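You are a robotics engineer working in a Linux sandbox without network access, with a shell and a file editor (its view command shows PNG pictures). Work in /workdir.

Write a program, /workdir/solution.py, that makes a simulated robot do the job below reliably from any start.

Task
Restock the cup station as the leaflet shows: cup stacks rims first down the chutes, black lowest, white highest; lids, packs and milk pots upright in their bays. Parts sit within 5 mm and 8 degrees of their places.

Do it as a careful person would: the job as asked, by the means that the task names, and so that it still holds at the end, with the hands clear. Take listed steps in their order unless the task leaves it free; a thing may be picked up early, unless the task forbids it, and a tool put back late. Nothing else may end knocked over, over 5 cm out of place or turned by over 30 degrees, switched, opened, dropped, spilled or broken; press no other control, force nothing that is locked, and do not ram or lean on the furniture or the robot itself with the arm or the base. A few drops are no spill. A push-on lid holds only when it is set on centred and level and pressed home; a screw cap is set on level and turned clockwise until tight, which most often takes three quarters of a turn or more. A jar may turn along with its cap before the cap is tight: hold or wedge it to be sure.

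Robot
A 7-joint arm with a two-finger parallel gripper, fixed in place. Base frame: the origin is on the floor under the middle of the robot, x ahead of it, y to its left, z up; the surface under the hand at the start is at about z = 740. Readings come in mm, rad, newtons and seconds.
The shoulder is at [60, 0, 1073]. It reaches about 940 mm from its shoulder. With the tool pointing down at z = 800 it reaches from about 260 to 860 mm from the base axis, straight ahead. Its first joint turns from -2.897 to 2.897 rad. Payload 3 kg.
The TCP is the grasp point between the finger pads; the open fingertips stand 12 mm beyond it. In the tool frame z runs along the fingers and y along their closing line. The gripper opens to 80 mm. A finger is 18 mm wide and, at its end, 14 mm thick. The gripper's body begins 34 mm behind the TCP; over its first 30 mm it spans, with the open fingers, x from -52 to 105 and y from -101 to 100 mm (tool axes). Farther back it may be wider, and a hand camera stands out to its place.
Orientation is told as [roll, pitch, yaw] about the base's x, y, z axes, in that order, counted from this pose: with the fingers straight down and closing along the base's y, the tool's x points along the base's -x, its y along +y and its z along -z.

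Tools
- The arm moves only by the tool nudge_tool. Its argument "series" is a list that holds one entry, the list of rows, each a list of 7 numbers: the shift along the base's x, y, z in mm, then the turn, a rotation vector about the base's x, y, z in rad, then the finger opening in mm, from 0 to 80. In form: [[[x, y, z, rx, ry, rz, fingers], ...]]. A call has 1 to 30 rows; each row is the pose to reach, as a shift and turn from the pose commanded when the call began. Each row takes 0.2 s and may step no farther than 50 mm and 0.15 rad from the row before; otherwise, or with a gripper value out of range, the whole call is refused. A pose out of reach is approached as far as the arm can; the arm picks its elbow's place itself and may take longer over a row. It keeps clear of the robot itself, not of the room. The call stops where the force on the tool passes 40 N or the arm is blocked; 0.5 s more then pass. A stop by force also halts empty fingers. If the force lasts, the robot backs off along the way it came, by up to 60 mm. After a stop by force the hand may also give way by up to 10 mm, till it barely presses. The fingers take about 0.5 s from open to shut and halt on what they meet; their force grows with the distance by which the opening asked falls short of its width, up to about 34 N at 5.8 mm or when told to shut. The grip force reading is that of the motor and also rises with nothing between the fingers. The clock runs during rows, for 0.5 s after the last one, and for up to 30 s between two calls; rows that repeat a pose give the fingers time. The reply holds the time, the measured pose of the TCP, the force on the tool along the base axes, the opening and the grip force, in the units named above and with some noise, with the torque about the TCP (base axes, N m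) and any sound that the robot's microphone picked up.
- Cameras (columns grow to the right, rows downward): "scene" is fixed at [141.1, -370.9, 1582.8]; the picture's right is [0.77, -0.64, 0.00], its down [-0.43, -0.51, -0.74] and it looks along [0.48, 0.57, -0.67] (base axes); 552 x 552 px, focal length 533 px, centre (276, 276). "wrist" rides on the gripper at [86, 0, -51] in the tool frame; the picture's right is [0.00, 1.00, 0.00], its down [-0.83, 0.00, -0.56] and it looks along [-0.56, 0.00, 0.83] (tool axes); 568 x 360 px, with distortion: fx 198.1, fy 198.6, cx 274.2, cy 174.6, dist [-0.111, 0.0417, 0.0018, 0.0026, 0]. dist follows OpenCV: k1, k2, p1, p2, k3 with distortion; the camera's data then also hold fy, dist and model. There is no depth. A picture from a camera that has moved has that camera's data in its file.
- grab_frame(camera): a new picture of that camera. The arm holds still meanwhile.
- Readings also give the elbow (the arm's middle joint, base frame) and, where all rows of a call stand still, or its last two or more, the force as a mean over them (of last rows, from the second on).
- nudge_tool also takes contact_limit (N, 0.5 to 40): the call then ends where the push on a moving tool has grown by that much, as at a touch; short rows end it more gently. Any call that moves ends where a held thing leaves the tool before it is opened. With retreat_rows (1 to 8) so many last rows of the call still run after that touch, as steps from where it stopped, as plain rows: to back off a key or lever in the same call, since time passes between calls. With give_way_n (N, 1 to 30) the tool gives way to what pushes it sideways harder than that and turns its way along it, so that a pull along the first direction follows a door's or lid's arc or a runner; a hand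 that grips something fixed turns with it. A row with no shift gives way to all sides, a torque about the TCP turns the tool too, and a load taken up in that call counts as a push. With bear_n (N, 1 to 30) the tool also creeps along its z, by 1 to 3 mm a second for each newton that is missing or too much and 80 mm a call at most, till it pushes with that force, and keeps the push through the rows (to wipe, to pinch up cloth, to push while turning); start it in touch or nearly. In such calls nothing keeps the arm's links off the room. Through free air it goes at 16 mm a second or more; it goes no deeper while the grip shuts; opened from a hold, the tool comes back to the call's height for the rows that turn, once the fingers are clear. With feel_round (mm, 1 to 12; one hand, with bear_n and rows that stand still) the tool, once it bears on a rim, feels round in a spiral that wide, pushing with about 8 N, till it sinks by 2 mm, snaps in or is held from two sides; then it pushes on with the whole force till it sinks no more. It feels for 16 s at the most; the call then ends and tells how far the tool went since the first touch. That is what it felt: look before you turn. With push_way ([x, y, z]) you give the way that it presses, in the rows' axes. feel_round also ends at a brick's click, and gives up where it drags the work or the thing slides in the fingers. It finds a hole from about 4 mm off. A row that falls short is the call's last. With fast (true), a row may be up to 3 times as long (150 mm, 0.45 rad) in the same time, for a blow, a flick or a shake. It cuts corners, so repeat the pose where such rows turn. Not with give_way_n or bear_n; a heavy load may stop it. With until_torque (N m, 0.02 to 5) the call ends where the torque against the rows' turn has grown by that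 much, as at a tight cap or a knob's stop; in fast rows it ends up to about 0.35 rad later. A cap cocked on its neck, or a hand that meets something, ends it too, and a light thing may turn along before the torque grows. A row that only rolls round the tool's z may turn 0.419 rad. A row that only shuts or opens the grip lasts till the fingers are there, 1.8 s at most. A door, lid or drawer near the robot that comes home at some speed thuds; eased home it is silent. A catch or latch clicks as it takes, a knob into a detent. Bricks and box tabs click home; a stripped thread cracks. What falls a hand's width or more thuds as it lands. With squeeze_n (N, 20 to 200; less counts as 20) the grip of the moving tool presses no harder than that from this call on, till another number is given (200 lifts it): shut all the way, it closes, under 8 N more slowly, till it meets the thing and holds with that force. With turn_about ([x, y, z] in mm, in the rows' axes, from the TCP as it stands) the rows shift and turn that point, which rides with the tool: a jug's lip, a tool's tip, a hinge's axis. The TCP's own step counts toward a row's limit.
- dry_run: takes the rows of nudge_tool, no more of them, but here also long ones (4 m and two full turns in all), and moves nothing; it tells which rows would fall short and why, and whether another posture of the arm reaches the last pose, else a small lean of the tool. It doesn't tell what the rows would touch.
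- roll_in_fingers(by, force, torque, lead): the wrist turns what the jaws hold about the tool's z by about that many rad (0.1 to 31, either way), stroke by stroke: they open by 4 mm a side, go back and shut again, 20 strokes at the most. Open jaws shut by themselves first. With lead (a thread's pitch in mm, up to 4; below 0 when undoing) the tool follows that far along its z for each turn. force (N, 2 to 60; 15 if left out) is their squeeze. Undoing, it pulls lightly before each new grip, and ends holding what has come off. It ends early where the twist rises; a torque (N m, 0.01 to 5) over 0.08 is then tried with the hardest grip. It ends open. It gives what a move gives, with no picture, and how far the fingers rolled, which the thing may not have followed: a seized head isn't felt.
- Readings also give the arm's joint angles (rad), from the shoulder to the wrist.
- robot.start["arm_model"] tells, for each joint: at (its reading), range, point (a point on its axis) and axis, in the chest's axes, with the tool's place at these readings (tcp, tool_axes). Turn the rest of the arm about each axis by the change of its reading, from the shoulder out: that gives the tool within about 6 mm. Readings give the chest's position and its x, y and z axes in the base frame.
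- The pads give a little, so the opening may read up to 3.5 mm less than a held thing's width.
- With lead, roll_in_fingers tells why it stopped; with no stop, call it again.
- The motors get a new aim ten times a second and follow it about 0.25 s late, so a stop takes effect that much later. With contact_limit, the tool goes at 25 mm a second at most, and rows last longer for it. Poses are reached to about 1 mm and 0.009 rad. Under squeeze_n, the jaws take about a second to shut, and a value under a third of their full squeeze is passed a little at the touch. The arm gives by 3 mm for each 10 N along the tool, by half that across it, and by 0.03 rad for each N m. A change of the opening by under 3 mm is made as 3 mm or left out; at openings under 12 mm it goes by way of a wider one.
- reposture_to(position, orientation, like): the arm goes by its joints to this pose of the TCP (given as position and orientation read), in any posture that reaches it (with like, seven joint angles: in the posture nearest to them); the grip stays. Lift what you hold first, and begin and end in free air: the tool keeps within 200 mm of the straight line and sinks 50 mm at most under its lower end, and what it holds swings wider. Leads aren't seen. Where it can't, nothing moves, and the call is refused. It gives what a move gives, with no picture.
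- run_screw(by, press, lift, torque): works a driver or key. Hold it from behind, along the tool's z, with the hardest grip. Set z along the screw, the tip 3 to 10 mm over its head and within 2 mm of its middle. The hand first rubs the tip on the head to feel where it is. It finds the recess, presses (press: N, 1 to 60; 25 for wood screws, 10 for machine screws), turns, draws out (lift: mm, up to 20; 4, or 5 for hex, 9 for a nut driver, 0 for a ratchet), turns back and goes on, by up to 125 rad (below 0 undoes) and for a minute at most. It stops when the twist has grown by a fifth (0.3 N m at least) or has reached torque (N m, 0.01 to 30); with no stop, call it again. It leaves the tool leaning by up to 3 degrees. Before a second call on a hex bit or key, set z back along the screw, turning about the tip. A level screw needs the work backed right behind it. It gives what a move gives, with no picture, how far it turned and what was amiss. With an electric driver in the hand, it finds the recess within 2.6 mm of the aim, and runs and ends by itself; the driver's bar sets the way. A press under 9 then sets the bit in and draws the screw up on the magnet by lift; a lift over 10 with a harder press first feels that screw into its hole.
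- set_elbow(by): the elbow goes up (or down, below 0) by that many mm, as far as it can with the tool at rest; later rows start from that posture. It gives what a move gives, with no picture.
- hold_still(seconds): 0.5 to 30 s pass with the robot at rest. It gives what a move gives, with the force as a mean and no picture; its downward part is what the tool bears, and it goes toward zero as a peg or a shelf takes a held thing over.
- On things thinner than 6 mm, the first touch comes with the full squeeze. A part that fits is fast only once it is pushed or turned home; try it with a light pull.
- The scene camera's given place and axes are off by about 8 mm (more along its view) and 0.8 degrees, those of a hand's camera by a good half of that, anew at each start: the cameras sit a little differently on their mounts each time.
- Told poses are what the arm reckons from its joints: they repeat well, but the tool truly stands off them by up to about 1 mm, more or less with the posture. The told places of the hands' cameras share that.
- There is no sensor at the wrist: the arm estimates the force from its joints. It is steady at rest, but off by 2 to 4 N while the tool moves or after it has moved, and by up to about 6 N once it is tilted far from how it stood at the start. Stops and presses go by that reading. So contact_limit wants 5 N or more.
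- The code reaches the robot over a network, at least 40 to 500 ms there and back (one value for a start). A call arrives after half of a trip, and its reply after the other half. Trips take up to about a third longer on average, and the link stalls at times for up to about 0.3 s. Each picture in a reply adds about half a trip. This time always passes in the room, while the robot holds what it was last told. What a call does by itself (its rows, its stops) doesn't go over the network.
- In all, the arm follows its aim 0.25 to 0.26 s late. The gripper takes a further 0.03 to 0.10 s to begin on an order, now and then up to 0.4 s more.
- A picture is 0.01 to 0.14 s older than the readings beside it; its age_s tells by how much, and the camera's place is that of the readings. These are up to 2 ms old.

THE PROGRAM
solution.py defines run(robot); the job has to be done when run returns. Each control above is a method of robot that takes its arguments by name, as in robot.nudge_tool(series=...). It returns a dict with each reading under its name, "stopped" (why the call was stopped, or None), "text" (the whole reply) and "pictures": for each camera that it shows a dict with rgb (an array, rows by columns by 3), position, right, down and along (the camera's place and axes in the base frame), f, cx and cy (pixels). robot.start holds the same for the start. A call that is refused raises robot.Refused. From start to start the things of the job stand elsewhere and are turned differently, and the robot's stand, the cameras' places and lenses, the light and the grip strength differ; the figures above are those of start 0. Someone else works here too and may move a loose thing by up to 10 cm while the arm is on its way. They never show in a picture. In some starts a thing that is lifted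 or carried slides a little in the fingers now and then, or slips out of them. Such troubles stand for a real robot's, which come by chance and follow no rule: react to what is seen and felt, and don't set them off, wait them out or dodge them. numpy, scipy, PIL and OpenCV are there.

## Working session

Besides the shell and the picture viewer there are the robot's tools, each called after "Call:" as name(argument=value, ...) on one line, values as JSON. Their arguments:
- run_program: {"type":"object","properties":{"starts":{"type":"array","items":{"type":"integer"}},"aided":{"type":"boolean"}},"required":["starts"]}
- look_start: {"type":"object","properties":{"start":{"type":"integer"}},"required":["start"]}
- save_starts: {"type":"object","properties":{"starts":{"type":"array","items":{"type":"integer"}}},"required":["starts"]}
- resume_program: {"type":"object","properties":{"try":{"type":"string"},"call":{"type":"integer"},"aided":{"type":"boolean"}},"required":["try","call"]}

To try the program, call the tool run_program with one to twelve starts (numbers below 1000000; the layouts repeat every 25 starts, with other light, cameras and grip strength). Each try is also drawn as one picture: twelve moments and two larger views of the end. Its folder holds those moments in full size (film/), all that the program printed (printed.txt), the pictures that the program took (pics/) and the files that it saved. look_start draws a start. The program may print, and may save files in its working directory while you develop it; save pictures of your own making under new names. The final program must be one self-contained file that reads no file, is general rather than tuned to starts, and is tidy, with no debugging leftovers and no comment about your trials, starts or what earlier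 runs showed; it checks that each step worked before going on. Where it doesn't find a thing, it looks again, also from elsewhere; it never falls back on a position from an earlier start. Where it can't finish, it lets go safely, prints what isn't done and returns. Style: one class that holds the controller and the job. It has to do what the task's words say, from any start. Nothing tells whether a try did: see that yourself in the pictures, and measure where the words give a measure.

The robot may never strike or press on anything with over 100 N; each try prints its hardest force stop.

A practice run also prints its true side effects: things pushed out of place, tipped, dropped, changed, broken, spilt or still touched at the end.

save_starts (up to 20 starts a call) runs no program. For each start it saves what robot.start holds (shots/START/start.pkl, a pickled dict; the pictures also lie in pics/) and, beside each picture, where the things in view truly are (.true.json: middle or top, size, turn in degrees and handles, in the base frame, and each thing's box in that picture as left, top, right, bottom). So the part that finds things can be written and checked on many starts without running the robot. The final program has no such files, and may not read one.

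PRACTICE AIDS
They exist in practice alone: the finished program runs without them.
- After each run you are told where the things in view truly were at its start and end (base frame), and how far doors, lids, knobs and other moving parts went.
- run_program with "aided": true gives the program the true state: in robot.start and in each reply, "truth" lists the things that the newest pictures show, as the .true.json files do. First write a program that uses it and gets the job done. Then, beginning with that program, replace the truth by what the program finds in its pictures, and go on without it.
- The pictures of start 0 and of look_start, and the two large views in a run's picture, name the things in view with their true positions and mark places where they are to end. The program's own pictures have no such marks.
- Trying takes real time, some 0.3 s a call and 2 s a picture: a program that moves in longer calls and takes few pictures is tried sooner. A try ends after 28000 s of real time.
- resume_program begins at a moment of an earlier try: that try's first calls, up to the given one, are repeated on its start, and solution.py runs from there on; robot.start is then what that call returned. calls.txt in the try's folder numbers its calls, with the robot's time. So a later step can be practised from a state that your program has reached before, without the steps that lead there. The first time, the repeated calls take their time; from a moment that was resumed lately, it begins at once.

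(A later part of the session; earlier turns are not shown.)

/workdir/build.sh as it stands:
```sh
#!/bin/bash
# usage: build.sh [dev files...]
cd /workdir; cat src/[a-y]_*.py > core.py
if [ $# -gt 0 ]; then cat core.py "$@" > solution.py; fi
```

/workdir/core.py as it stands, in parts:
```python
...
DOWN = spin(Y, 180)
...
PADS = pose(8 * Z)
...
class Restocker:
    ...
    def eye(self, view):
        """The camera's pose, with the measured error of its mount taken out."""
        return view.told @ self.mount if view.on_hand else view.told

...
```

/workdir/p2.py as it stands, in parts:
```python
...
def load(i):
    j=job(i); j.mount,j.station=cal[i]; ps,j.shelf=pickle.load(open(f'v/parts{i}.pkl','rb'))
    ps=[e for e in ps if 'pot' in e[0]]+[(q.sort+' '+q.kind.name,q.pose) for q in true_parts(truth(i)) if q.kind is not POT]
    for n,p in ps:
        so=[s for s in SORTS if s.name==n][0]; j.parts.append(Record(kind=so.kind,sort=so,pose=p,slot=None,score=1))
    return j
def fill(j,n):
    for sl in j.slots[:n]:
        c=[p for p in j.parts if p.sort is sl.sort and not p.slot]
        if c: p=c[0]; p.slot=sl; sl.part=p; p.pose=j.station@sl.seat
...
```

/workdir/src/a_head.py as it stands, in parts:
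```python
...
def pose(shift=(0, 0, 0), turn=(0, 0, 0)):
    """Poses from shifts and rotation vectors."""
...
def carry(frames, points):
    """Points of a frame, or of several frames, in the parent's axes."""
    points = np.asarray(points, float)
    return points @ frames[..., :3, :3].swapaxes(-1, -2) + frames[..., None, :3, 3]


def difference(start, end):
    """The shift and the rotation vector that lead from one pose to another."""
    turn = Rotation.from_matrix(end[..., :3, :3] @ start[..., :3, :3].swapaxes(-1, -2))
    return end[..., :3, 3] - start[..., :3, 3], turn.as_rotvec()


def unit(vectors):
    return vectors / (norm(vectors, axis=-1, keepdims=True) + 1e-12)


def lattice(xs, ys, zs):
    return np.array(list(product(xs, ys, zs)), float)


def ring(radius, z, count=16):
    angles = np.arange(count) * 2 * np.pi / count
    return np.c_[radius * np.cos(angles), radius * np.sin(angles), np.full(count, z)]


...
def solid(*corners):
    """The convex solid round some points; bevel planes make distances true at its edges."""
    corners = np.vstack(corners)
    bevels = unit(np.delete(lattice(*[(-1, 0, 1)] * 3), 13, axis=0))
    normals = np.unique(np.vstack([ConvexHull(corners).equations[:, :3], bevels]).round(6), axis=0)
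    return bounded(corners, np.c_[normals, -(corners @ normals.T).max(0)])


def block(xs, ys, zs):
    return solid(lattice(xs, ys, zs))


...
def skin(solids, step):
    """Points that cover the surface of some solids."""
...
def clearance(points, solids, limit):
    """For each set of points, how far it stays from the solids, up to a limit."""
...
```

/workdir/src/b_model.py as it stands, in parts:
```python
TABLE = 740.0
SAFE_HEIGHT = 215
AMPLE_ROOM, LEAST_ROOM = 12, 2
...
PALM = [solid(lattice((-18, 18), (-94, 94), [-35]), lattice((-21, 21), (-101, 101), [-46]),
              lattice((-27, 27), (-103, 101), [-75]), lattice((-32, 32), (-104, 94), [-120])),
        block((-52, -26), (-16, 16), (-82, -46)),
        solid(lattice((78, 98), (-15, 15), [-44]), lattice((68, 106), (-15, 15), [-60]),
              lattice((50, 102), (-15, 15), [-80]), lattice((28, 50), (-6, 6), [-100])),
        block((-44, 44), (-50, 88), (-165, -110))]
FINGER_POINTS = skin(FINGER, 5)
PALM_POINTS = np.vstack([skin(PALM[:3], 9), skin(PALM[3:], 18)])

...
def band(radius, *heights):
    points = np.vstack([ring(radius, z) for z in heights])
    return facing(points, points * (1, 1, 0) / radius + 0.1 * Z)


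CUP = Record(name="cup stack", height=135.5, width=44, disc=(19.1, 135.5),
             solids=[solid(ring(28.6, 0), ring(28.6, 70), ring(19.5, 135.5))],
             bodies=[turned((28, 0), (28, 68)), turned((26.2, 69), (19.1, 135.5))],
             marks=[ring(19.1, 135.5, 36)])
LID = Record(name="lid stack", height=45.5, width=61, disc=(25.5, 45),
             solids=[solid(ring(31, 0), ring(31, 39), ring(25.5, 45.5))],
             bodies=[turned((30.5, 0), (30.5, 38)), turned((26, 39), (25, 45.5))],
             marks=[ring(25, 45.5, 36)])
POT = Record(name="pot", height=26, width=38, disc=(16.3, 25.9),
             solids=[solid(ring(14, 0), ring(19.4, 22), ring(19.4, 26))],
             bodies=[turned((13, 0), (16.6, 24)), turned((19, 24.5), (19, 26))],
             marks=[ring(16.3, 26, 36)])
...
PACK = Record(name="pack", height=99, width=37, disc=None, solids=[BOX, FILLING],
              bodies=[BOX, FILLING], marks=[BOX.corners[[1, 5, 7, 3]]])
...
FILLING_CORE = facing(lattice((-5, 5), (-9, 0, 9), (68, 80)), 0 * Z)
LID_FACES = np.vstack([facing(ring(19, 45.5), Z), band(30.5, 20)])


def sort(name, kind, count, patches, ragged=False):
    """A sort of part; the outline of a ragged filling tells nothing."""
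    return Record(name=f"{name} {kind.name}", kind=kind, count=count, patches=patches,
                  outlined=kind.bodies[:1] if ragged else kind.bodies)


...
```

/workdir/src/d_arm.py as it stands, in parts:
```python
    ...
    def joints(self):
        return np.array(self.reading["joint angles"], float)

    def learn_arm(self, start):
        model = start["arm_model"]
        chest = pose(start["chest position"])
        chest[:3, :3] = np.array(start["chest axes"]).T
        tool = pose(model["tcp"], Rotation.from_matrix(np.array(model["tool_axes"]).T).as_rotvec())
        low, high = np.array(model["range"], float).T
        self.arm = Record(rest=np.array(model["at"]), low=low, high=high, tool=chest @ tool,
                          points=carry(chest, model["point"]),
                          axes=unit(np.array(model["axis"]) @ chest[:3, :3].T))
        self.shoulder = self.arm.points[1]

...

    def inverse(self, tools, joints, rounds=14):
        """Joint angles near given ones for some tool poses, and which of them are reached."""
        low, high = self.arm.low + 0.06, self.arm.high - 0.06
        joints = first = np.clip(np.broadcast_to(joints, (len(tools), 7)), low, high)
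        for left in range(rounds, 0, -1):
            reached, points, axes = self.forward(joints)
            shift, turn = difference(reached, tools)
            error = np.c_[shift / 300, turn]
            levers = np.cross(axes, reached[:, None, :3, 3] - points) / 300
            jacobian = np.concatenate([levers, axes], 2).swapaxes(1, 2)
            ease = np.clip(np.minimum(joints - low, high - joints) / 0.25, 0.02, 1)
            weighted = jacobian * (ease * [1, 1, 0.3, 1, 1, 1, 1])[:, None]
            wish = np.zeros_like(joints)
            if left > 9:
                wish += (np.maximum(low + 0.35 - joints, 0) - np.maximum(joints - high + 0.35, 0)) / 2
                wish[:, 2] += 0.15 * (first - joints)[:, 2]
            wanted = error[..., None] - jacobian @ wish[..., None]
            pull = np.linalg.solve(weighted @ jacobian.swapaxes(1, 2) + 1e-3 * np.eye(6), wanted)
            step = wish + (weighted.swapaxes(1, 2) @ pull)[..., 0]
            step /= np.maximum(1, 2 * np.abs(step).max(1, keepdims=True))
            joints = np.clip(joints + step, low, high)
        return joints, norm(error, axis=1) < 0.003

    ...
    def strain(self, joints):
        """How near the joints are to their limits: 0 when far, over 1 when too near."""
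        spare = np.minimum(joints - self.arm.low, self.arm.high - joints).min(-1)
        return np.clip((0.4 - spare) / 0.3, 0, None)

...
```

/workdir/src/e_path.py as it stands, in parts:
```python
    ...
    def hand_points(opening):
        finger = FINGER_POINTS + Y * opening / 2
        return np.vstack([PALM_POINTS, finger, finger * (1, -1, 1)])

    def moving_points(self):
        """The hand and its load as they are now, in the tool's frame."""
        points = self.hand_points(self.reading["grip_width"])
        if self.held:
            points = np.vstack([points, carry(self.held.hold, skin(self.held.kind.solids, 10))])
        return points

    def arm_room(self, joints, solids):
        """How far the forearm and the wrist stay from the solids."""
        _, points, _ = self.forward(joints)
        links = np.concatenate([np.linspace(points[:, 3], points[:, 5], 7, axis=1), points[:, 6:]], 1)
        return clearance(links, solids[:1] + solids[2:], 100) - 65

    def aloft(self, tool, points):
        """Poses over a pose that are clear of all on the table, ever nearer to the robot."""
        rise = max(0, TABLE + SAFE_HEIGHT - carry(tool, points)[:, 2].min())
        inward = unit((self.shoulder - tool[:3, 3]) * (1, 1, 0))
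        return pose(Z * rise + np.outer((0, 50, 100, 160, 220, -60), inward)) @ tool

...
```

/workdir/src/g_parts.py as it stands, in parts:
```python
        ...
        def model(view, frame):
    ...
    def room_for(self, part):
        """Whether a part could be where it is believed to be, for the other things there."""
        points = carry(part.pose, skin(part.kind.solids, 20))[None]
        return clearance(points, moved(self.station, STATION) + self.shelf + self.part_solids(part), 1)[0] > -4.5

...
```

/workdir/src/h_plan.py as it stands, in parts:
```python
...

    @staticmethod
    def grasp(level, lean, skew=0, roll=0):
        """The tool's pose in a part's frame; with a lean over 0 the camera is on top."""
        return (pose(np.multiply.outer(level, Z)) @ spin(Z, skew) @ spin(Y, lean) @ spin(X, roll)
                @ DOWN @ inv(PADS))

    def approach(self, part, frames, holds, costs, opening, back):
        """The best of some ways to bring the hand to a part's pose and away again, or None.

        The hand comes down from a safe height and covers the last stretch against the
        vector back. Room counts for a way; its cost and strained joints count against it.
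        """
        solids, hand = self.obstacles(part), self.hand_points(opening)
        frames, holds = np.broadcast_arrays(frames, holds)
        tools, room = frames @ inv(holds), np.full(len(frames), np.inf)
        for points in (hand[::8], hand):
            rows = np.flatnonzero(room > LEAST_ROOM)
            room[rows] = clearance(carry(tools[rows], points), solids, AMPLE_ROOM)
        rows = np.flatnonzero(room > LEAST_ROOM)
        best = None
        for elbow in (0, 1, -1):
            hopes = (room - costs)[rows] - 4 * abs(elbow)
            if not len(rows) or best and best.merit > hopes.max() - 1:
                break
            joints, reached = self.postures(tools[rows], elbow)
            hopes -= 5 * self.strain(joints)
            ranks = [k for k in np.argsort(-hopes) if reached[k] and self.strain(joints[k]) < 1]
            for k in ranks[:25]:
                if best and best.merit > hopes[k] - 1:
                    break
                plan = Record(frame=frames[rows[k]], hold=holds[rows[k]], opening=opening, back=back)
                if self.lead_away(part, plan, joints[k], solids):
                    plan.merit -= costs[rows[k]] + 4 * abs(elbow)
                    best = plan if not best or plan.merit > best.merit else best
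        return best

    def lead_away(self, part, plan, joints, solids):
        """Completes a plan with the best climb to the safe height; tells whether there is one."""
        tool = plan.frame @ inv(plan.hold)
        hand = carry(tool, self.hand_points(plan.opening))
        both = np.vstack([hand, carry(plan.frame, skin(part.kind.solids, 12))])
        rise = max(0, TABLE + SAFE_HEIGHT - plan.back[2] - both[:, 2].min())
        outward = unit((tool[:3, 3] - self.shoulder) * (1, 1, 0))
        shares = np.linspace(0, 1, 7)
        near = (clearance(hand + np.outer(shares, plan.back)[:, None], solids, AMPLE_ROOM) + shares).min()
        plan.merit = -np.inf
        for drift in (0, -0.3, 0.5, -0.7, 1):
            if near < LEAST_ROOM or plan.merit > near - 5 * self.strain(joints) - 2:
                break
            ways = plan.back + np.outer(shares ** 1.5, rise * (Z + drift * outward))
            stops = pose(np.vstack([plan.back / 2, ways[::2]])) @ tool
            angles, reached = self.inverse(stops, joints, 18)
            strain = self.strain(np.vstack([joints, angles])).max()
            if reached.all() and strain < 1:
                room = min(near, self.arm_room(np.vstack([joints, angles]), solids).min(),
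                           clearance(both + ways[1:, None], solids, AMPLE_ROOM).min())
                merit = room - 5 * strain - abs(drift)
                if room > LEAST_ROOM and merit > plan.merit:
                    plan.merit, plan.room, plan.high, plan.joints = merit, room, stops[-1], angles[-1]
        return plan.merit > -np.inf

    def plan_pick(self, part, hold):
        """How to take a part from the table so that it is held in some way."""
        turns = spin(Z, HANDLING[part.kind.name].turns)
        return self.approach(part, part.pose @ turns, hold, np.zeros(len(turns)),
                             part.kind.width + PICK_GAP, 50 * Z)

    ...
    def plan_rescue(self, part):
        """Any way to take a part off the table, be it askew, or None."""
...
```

View /workdir/v/a.png

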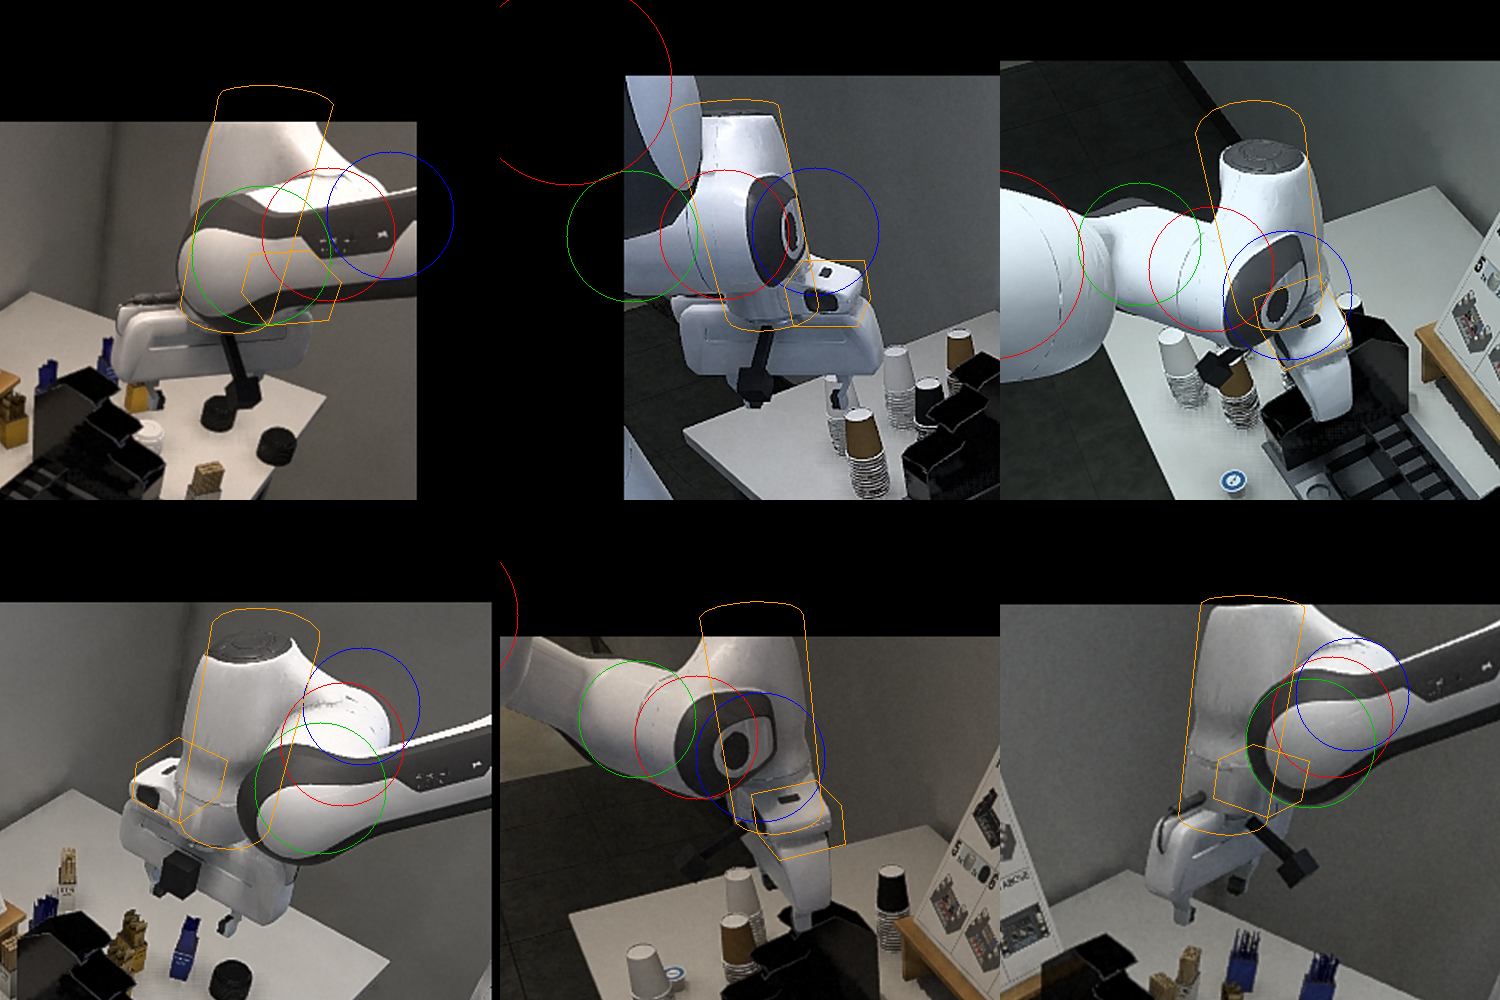

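```bash
cd /workdir && python3 - <<'E'
s=open('src/a_head.py').read()
old=s[s.index("    turn = Rotation.from_matrix(end["):s.index("def unit(")]
s=s.replace(old,'''    turn = end[..., :3, :3] @ start[..., :3, :3].swapaxes(-1, -2)
    axis = turn[..., [2, 0, 1], [1, 2, 0]] - turn[..., [1, 2, 0], [2, 0, 1]]
    angle = np.arctan2(norm(axis, axis=-1), np.einsum("...ii", turn) - 1)
    return end[..., :3, 3] - start[..., :3, 3], unit(axis) * angle[..., None]


''')
open('src/a_head.py','w').write(s)

s=open('src/b_model.py').read()
s=s.replace('''              lattice((-27, 27), (-103, 101), [-75]), lattice((-32, 32), (-104, 94), [-120])),''','''              lattice((-27, 27), (-103, 103), [-75]), lattice((-32, 32), (-100, 103), [-115])),''')
s=s.replace('''        block((-44, 44), (-50, 88), (-165, -110))]''','''        block((-35, 35), (-92, -30), (-145, -110)),
        solid(ring(46, -98), ring(46, -285))]''')
s=s.replace("PALM_POINTS = np.vstack([skin(PALM[:3], 9), skin(PALM[3:], 18)])","PALM_POINTS = np.vstack([skin(PALM[:3], 9), skin(PALM[3:], 22)])")
s=s.replace('''

def sort(name''','''for shape in (CUP, LID, POT, PACK):
    shape.points = skin(shape.solids, 10)


def sort(name''').replace("band(30.5, 20)])\nfor shape","band(30.5, 20)])\nfor shape")
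open('src/b_model.py','w').write(s)

s=open('src/d_arm.py').read()
a=s.index("        self.arm = Record("); b=s.index("    def inverse(")
s=s[:a]+'''        points = carry(chest, model["point"])
        axes = unit(np.array(model["axis"]) @ chest[:3, :3].T)
        twists = np.zeros((7, 4, 4))
        twists[:, :3, :3] = np.cross(np.eye(3), axes[:, None])
        twists[:, :3, 3] = np.cross(points, axes)
        self.arm = Record(rest=np.array(model["at"]), low=low, high=high, tool=chest @ tool,
                          points=points, axes=axes, twists=twists)
        self.shoulder = points[1]

    def forward(self, joints):
        """The tool's poses and each joint's place and axis, for rows of joint angles."""
        arm, angles = self.arm, (joints - self.arm.rest)[..., None, None]
        links = np.eye(4) + np.sin(angles) * arm.twists + (1 - np.cos(angles)) * (arm.twists @ arm.twists)
        for k in range(1, 7):
            links[:, k] = links[:, k - 1] @ links[:, k]
        turns = links[..., :3, :3]
        points = (turns @ arm.points[..., None])[..., 0] + links[..., :3, 3]
        return links[:, 6] @ arm.tool, points, (turns @ arm.axes[..., None])[..., 0]

'''+s[b:]
s=s.replace("1e-3 * np.eye(6)","3e-4 * np.eye(6)")
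open('src/d_arm.py','w').write(s)

s=open('src/e_path.py').read()
a=s.index("        _, points, _ = self.forward(joints)"); b=s.index("    def aloft(")
s=s[:a]+'''        _, points, axes = self.forward(joints)
        forearm = points[:, 5:6] - np.arange(0, 400, 35)[:, None] * axes[:, 4:5]
        flank = [forearm[:, :5] + side * axes[:, 5:6] for side in (40, 75)]
        centres = np.concatenate([forearm, *flank, (points[:, 5:6] + points[:, 6:]) / 2], 1)
        return clearance(centres, solids[:1] + solids[2:], 100) - 57

'''+s[b:]
s=s.replace("skin(self.held.kind.solids, 10)","self.held.kind.points")
open('src/e_path.py','w').write(s)

s=open('src/g_parts.py').read()
s=s.replace("skin(part.kind.solids, 20)","part.kind.points")
open('src/g_parts.py','w').write(s)

s=open('src/h_plan.py').read()
a=s.index("    def lead_away("); b=s.index("    def plan_pick(")
s=s[:a]+'''    def lead_away(self, part, plan, joints, solids):
        """Completes a plan with the best climb to the safe height; tells whether there is one."""
        tool = plan.frame @ inv(plan.hold)
        hand = carry(tool, self.hand_points(plan.opening))
        both = np.vstack([hand, carry(plan.frame, part.kind.points)])
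        shares, drifts = np.linspace(0, 1, 7), np.array([0, -0.3, 0.5, -0.7, 1, -1.2])
        near = (clearance(hand + np.outer(shares, plan.back)[:, None], solids, AMPLE_ROOM) + shares).min()
        if near < LEAST_ROOM:
            return False
        rise = max(0, TABLE + SAFE_HEIGHT - plan.back[2] - both[:, 2].min())
        climbs = rise * (Z + np.outer(drifts, unit((tool[:3, 3] - self.shoulder) * (1, 1, 0))))
        ways = plan.back + climbs[:, None] * shares[:, None] ** 1.5
        stops = pose(ways[:, ::2]) @ tool
        angles, reached = self.inverse(stops.reshape(-1, 4, 4), joints, 18)
        rooms = np.where(reached, self.arm_room(angles, solids), -1).reshape(-1, 4).min(1)
        strains = np.maximum(self.strain(angles).reshape(-1, 4).max(1), self.strain(joints))
        plan.merit = -np.inf
        for k in np.flatnonzero((rooms > LEAST_ROOM) & (strains < 1)):
            room, cost = min(near, rooms[k]), 5 * strains[k] + abs(drifts[k])
            if room - cost > plan.merit:
                room = min(room, clearance(both + ways[k, 1:, None], solids, AMPLE_ROOM).min())
                if room > LEAST_ROOM and room - cost > plan.merit:
                    plan.merit, plan.room = room - cost, room
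                    plan.high, plan.joints = stops[k, -1], angles[4 * k + 3]
        return plan.merit > -np.inf

'''+s[b:]
s=s.replace('''            hopes -= 5 * self.strain(joints)
            ranks = [k for k in np.argsort(-hopes) if reached[k] and self.strain(joints[k]) < 1]
            for k in ranks[:25]:''','''            strain = self.strain(joints)
            usable = reached & (strain < 1) & (self.arm_room(joints, solids) > LEAST_ROOM)
            hopes -= 5 * strain
            for k in [k for k in np.argsort(-hopes) if usable[k]][:20]:''')
s=s.replace('''                if self.lead_away(part, plan, joints[k], solids):''','''                if self.lead_away(part, plan, joints[k], solids):''')
open('src/h_plan.py','w').write(s)
E
./build.sh; sed -n '/^LID_FACES/,/^def sort/p' src/b_model.py
cat > runp1.sh <<'E'
export OMP_NUM_THREADS=1; cd /workdir
(timeout 560 python3 p1.py $(seq 1 12) > v/p1a.txt 2>&1 &  timeout 560 python3 p1.py $(seq 13 24) > v/p1b.txt 2>&1; wait); cat v/p1a.txt v/p1b.txt
E
bash runp1.sh
```

```text
LID_FACES = np.vstack([facing(ring(19, 45.5), Z), band(30.5, 20)])
for shape in (CUP, LID, POT, PACK):
    shape.points = skin(shape.solids, 10)


def sort(name, kind, count, patches, ragged=False):
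1 15s 3=60:5/12 
   FAIL9[277. -71.](l74 s0 a-37 r0)12 12=25:12/9d21 13=-35:12/3Fd13 14=55:12/7d21 18=35:12/2d6
2 27s 12=-25:12/6d8 13=-25:12/4d25 14=55:10/5d17 18=35:12/2d6
3 14s 3=-15:12/12F 
   FAIL11[257. 107.](l74 s75 a-37 r0)12 12=-25:12/10d12 13=-25:12/5d25 14=55:12/7Fd21 18=35:11/2d6
4 9s 
   FAIL9[189. 146.] NO RESCUE alone:NO slid:(l74 s0 a-12 r0)2 
   FAIL11[248. 132.](l74 s75 a12 r12)12 12=25:12/12d21 13=-35:12/4Fd13 14=55:12/9Fd25
5 17s 3=60:5/12 
   FAIL6[256.  61.](l74 s0 a-25 r0)12 
   FAIL7[273. 149.](l74 s0 a25 r0)12 12=-25:12/10d12 13=-35:12/4Fd13 14=55:12/7Fd21 18=35:12/2d6
6 18s 
   FAIL8[324. 269.](l74 s75 a-37 r-0)12 
   FAIL9[257. 266.](l74 s0 a-12 r-22)9 10=20:5/6 
   FAIL11[221. 150.](l90 s30 a-12 r0)5 alone:(l90 s30 a-12 r0)5 slid:(l74 s75 a-12 r0)11 12=0:12/5d9 13=-35:12/6Fd25 14=35:12/6Fd25
7 14s 
   FAIL7[175. 144.] NO RESCUE alone:NO slid:(l74 s0 a-0 r0)12 11=-10:3/9 12=-25:12/9d12 13=-35:12/3Fd13 14=55:12/9d25 18=35:12/2d6
8 21s 
   FAIL6[269.  73.](l74 s90 a-12 r0)12 
   FAIL7[220. 158.] NO RESCUE alone:NO slid:(l74 s90 a-12 r0)9 
   FAIL9[273. 258.] NO RESCUE alone:NO slid:(l90 s45 a-0 r-22)5 12=-25:12/10d12 13=45:12/7Fd21 14=25:12/5d25 17=35:12/5d9
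9 20s 
   FAIL9[144. 152.](l90 s75 a-12 r-22)5 alone:(l90 s75 a-12 r-22)5 slid:(l90 s75 a-0 r0)12 12=-25:12/6d12 13=-25:12/5d25 14=35:12/3d13 15=35:12/9Fd9 17=20:12/4d12
10 15s 4=60:5F/12 
   FAIL7[161. 153.] NO RESCUE alone:NO slid:(l90 s90 a-0 r0)11 
   FAIL11[258. -71.](l74 s0 a-12 r0)12 12=-25:12/10d12 13=-25:12/5d25 14=55:12/7Fd21 18=35:11/2d6
11 14s 
   FAIL7[330. 223.](l90 s0 a-50 r-0)11 12=-25:12/11d12 13=55:12/5Fd13 14=55:12/3Fd17
12 14s 
   FAIL9[389. 258.](l74 s75 a-37 r0)12 12=0:12/5d9 13=-35:12/6Fd25 14=35:12/6Fd25
13 13s 12=-25:12/11d12 13=55:12/5Fd13 14=55:12/5Fd13
14 21s 
   FAIL4[-422.  208.] NO RESCUE alone:NO slid:NO 
   FAIL11[ 206. -200.](l74 s90 a37 r12)12 12=-25:12/10d12 13=35:12/4Fd17 14=55:12/5d17 18=35:12/2d6
15 13s 
   FAIL9[417. 189.](l74 s0 a12 r0)12 12=-25:12/11d12 13=-25:12/5d25 14=45:12/8Fd25
16 14s 
   FAIL9[455. 166.](l74 s0 a25 r-0)12 12=-25:12/11d12 13=-35:12/6d25 14=45:12/4Fd13
17 15s 
   FAIL10[434. 186.](l74 s0 a-25 r0)12 
   FAIL11[282. 181.](l74 s0 a65 r0)12 12=-35:12/10Fd21 13=-25:12/5d25 14=55:12F/5Fd13
18 20s 9=0:3/7 12=-25:12/6d12 13=-25:12/5d25 14=35:12/3d13 15=35:12/9Fd9 17=20:12/4d12 18=35:8/2d6
19 15s 7=-32:5/6 
   FAIL9[411. 193.](l74 s60 a-50 r0)12 
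   FAIL11[300. 197.](l74 s0 a50 r0)12 12=-25:12/11d12 13=-25:12/5d25 14=45:12/4Fd13
20 16s 
   FAIL3[-281.  196.] NO RESCUE alone:NO slid:NO 12=-25:12/10d12 13=-35:12/3Fd13 14=45:12/8d25 18=35:8/2d6
21 16s 9=32:2/9 12=-25:12/9d12 13=-35:12/3Fd13 14=55:12/7d21 18=35:12/2d6
22 18s 12=-25:12/6d8 13=-25:12/5d25 14=35:12/3d13 18=35:11/2d6
23 19s 12=-25:12/6d8 13=-25:12/4d25 14=45:12/5d19
24 16s 
   FAIL9[176. 177.](l74 s0 a-12 r-22)3 alone:(l74 s0 a-12 r-22)3 slid:(l74 s15 a-12 r0)12 
   FAIL11[424. 147.](l74 s90 a12 r0)12 12=-25:12/10d12 13=-35:12/3d13 14=35:12/3Fd13
```

```bash
cd /workdir && python3 - <<'E'
s=open('src/h_plan.py').read()
s=s.replace('''    def approach(self''','''    @staticmethod
    def worth(room):
        """What some room round the hand is worth: the first few mm count most."""
        return room + 2 * np.minimum(room - 6, 0)

    def approach(self''')
s=s.replace("hopes = (room - costs)[rows]","hopes = (self.worth(room) - costs)[rows]")
s=s.replace('''            if room - cost > plan.merit:
                room = min(room, clearance(both + ways[k, 1:, None], solids, AMPLE_ROOM).min())
                if room > LEAST_ROOM and room - cost > plan.merit:
                    plan.merit, plan.room = room - cost, room
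''','''            if self.worth(room) - cost > plan.merit:
                room = min(room, clearance(hand + ways[k, 1:, None], solids, AMPLE_ROOM).min(),
                           clearance(load + ways[k, 1:, None], solids, AMPLE_ROOM).min() + 4)
                if room > LEAST_ROOM and self.worth(room) - cost > plan.merit:
                    plan.merit, plan.room = self.worth(room) - cost, room
''')
s=s.replace("both = np.vstack([hand, carry(plan.frame, part.kind.points)])","load = carry(plan.frame, part.kind.points)")
s=s.replace("both[:, 2].min())","min(hand[:, 2].min(), load[:, 2].min()))")
open('src/h_plan.py','w').write(s)
E
./build.sh
cat > p8.py <<'E'
from p2 import *
def tag(r):
    if not r: return 'NO'
    G=inv(r.hold)@PADS@DOWN; e=Rotation.from_matrix(G[:3,:3]).as_euler('ZYX',degrees=True); return f'(l{G[2,3]:.0f} s{e[0]%180:.0f} a{e[1]:.0f} r{e[2]:.0f}){r.room:.0f}'+('F' if abs(r.joints[4])>1.6 else '')
for i,x,y in [(14,-422,208),(20,-281,196),(8,273,258),(8,220,158),(6,257,266),(6,221,150),(4,189,146),(7,175,144),(9,144,152),(10,161,153),(24,176,177),(19,300,197),(17,282,181)]:
    o=[]
    for n,sl,alone in ((0,0,0),(1,0,0),(0,0,1),(6,0,1),(6,60,1),(6,100,1),(6,140,1),(6,190,1)):
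        j=load(i); p=min(j.parts,key=lambda p:norm(carry(inv(j.station),[p.pose[:3,3]])[0,:2]-(x,y)))
        if p.kind is CUP and sl: continue
        j.station=j.station@pose(-sl*X); j.parts.remove(p); fill(j,n); j.parts=[q for q in j.parts if q.slot or not alone]+[p]
        o.append(f'n{n}s{sl}a{alone}:'+tag(j.plan_rescue(p)))
    print(i,x,y,*o,flush=True)
E
OMP_NUM_THREADS=1 python3 p8.py
```

```text
14 -422 208 n0s0a0:(l122 s108 a-50 r0)12 n1s0a0:(l122 s108 a-50 r0)12 n0s0a1:(l122 s120 a-50 r0)12 n6s0a1:NOTraceback (most recent call last):
  File "/workdir/p8.py", line 10, in <module>
    j.station=j.station@pose(-sl*X); j.parts.remove(p); fill(j,n); j.parts=[q for q in j.parts if q.slot or not alone]+[p]
                                     ~~~~~~~~~~~~~~^^^
ValueError: The truth value of an array with more than one element is ambiguous. Use a.any() or a.all()
```

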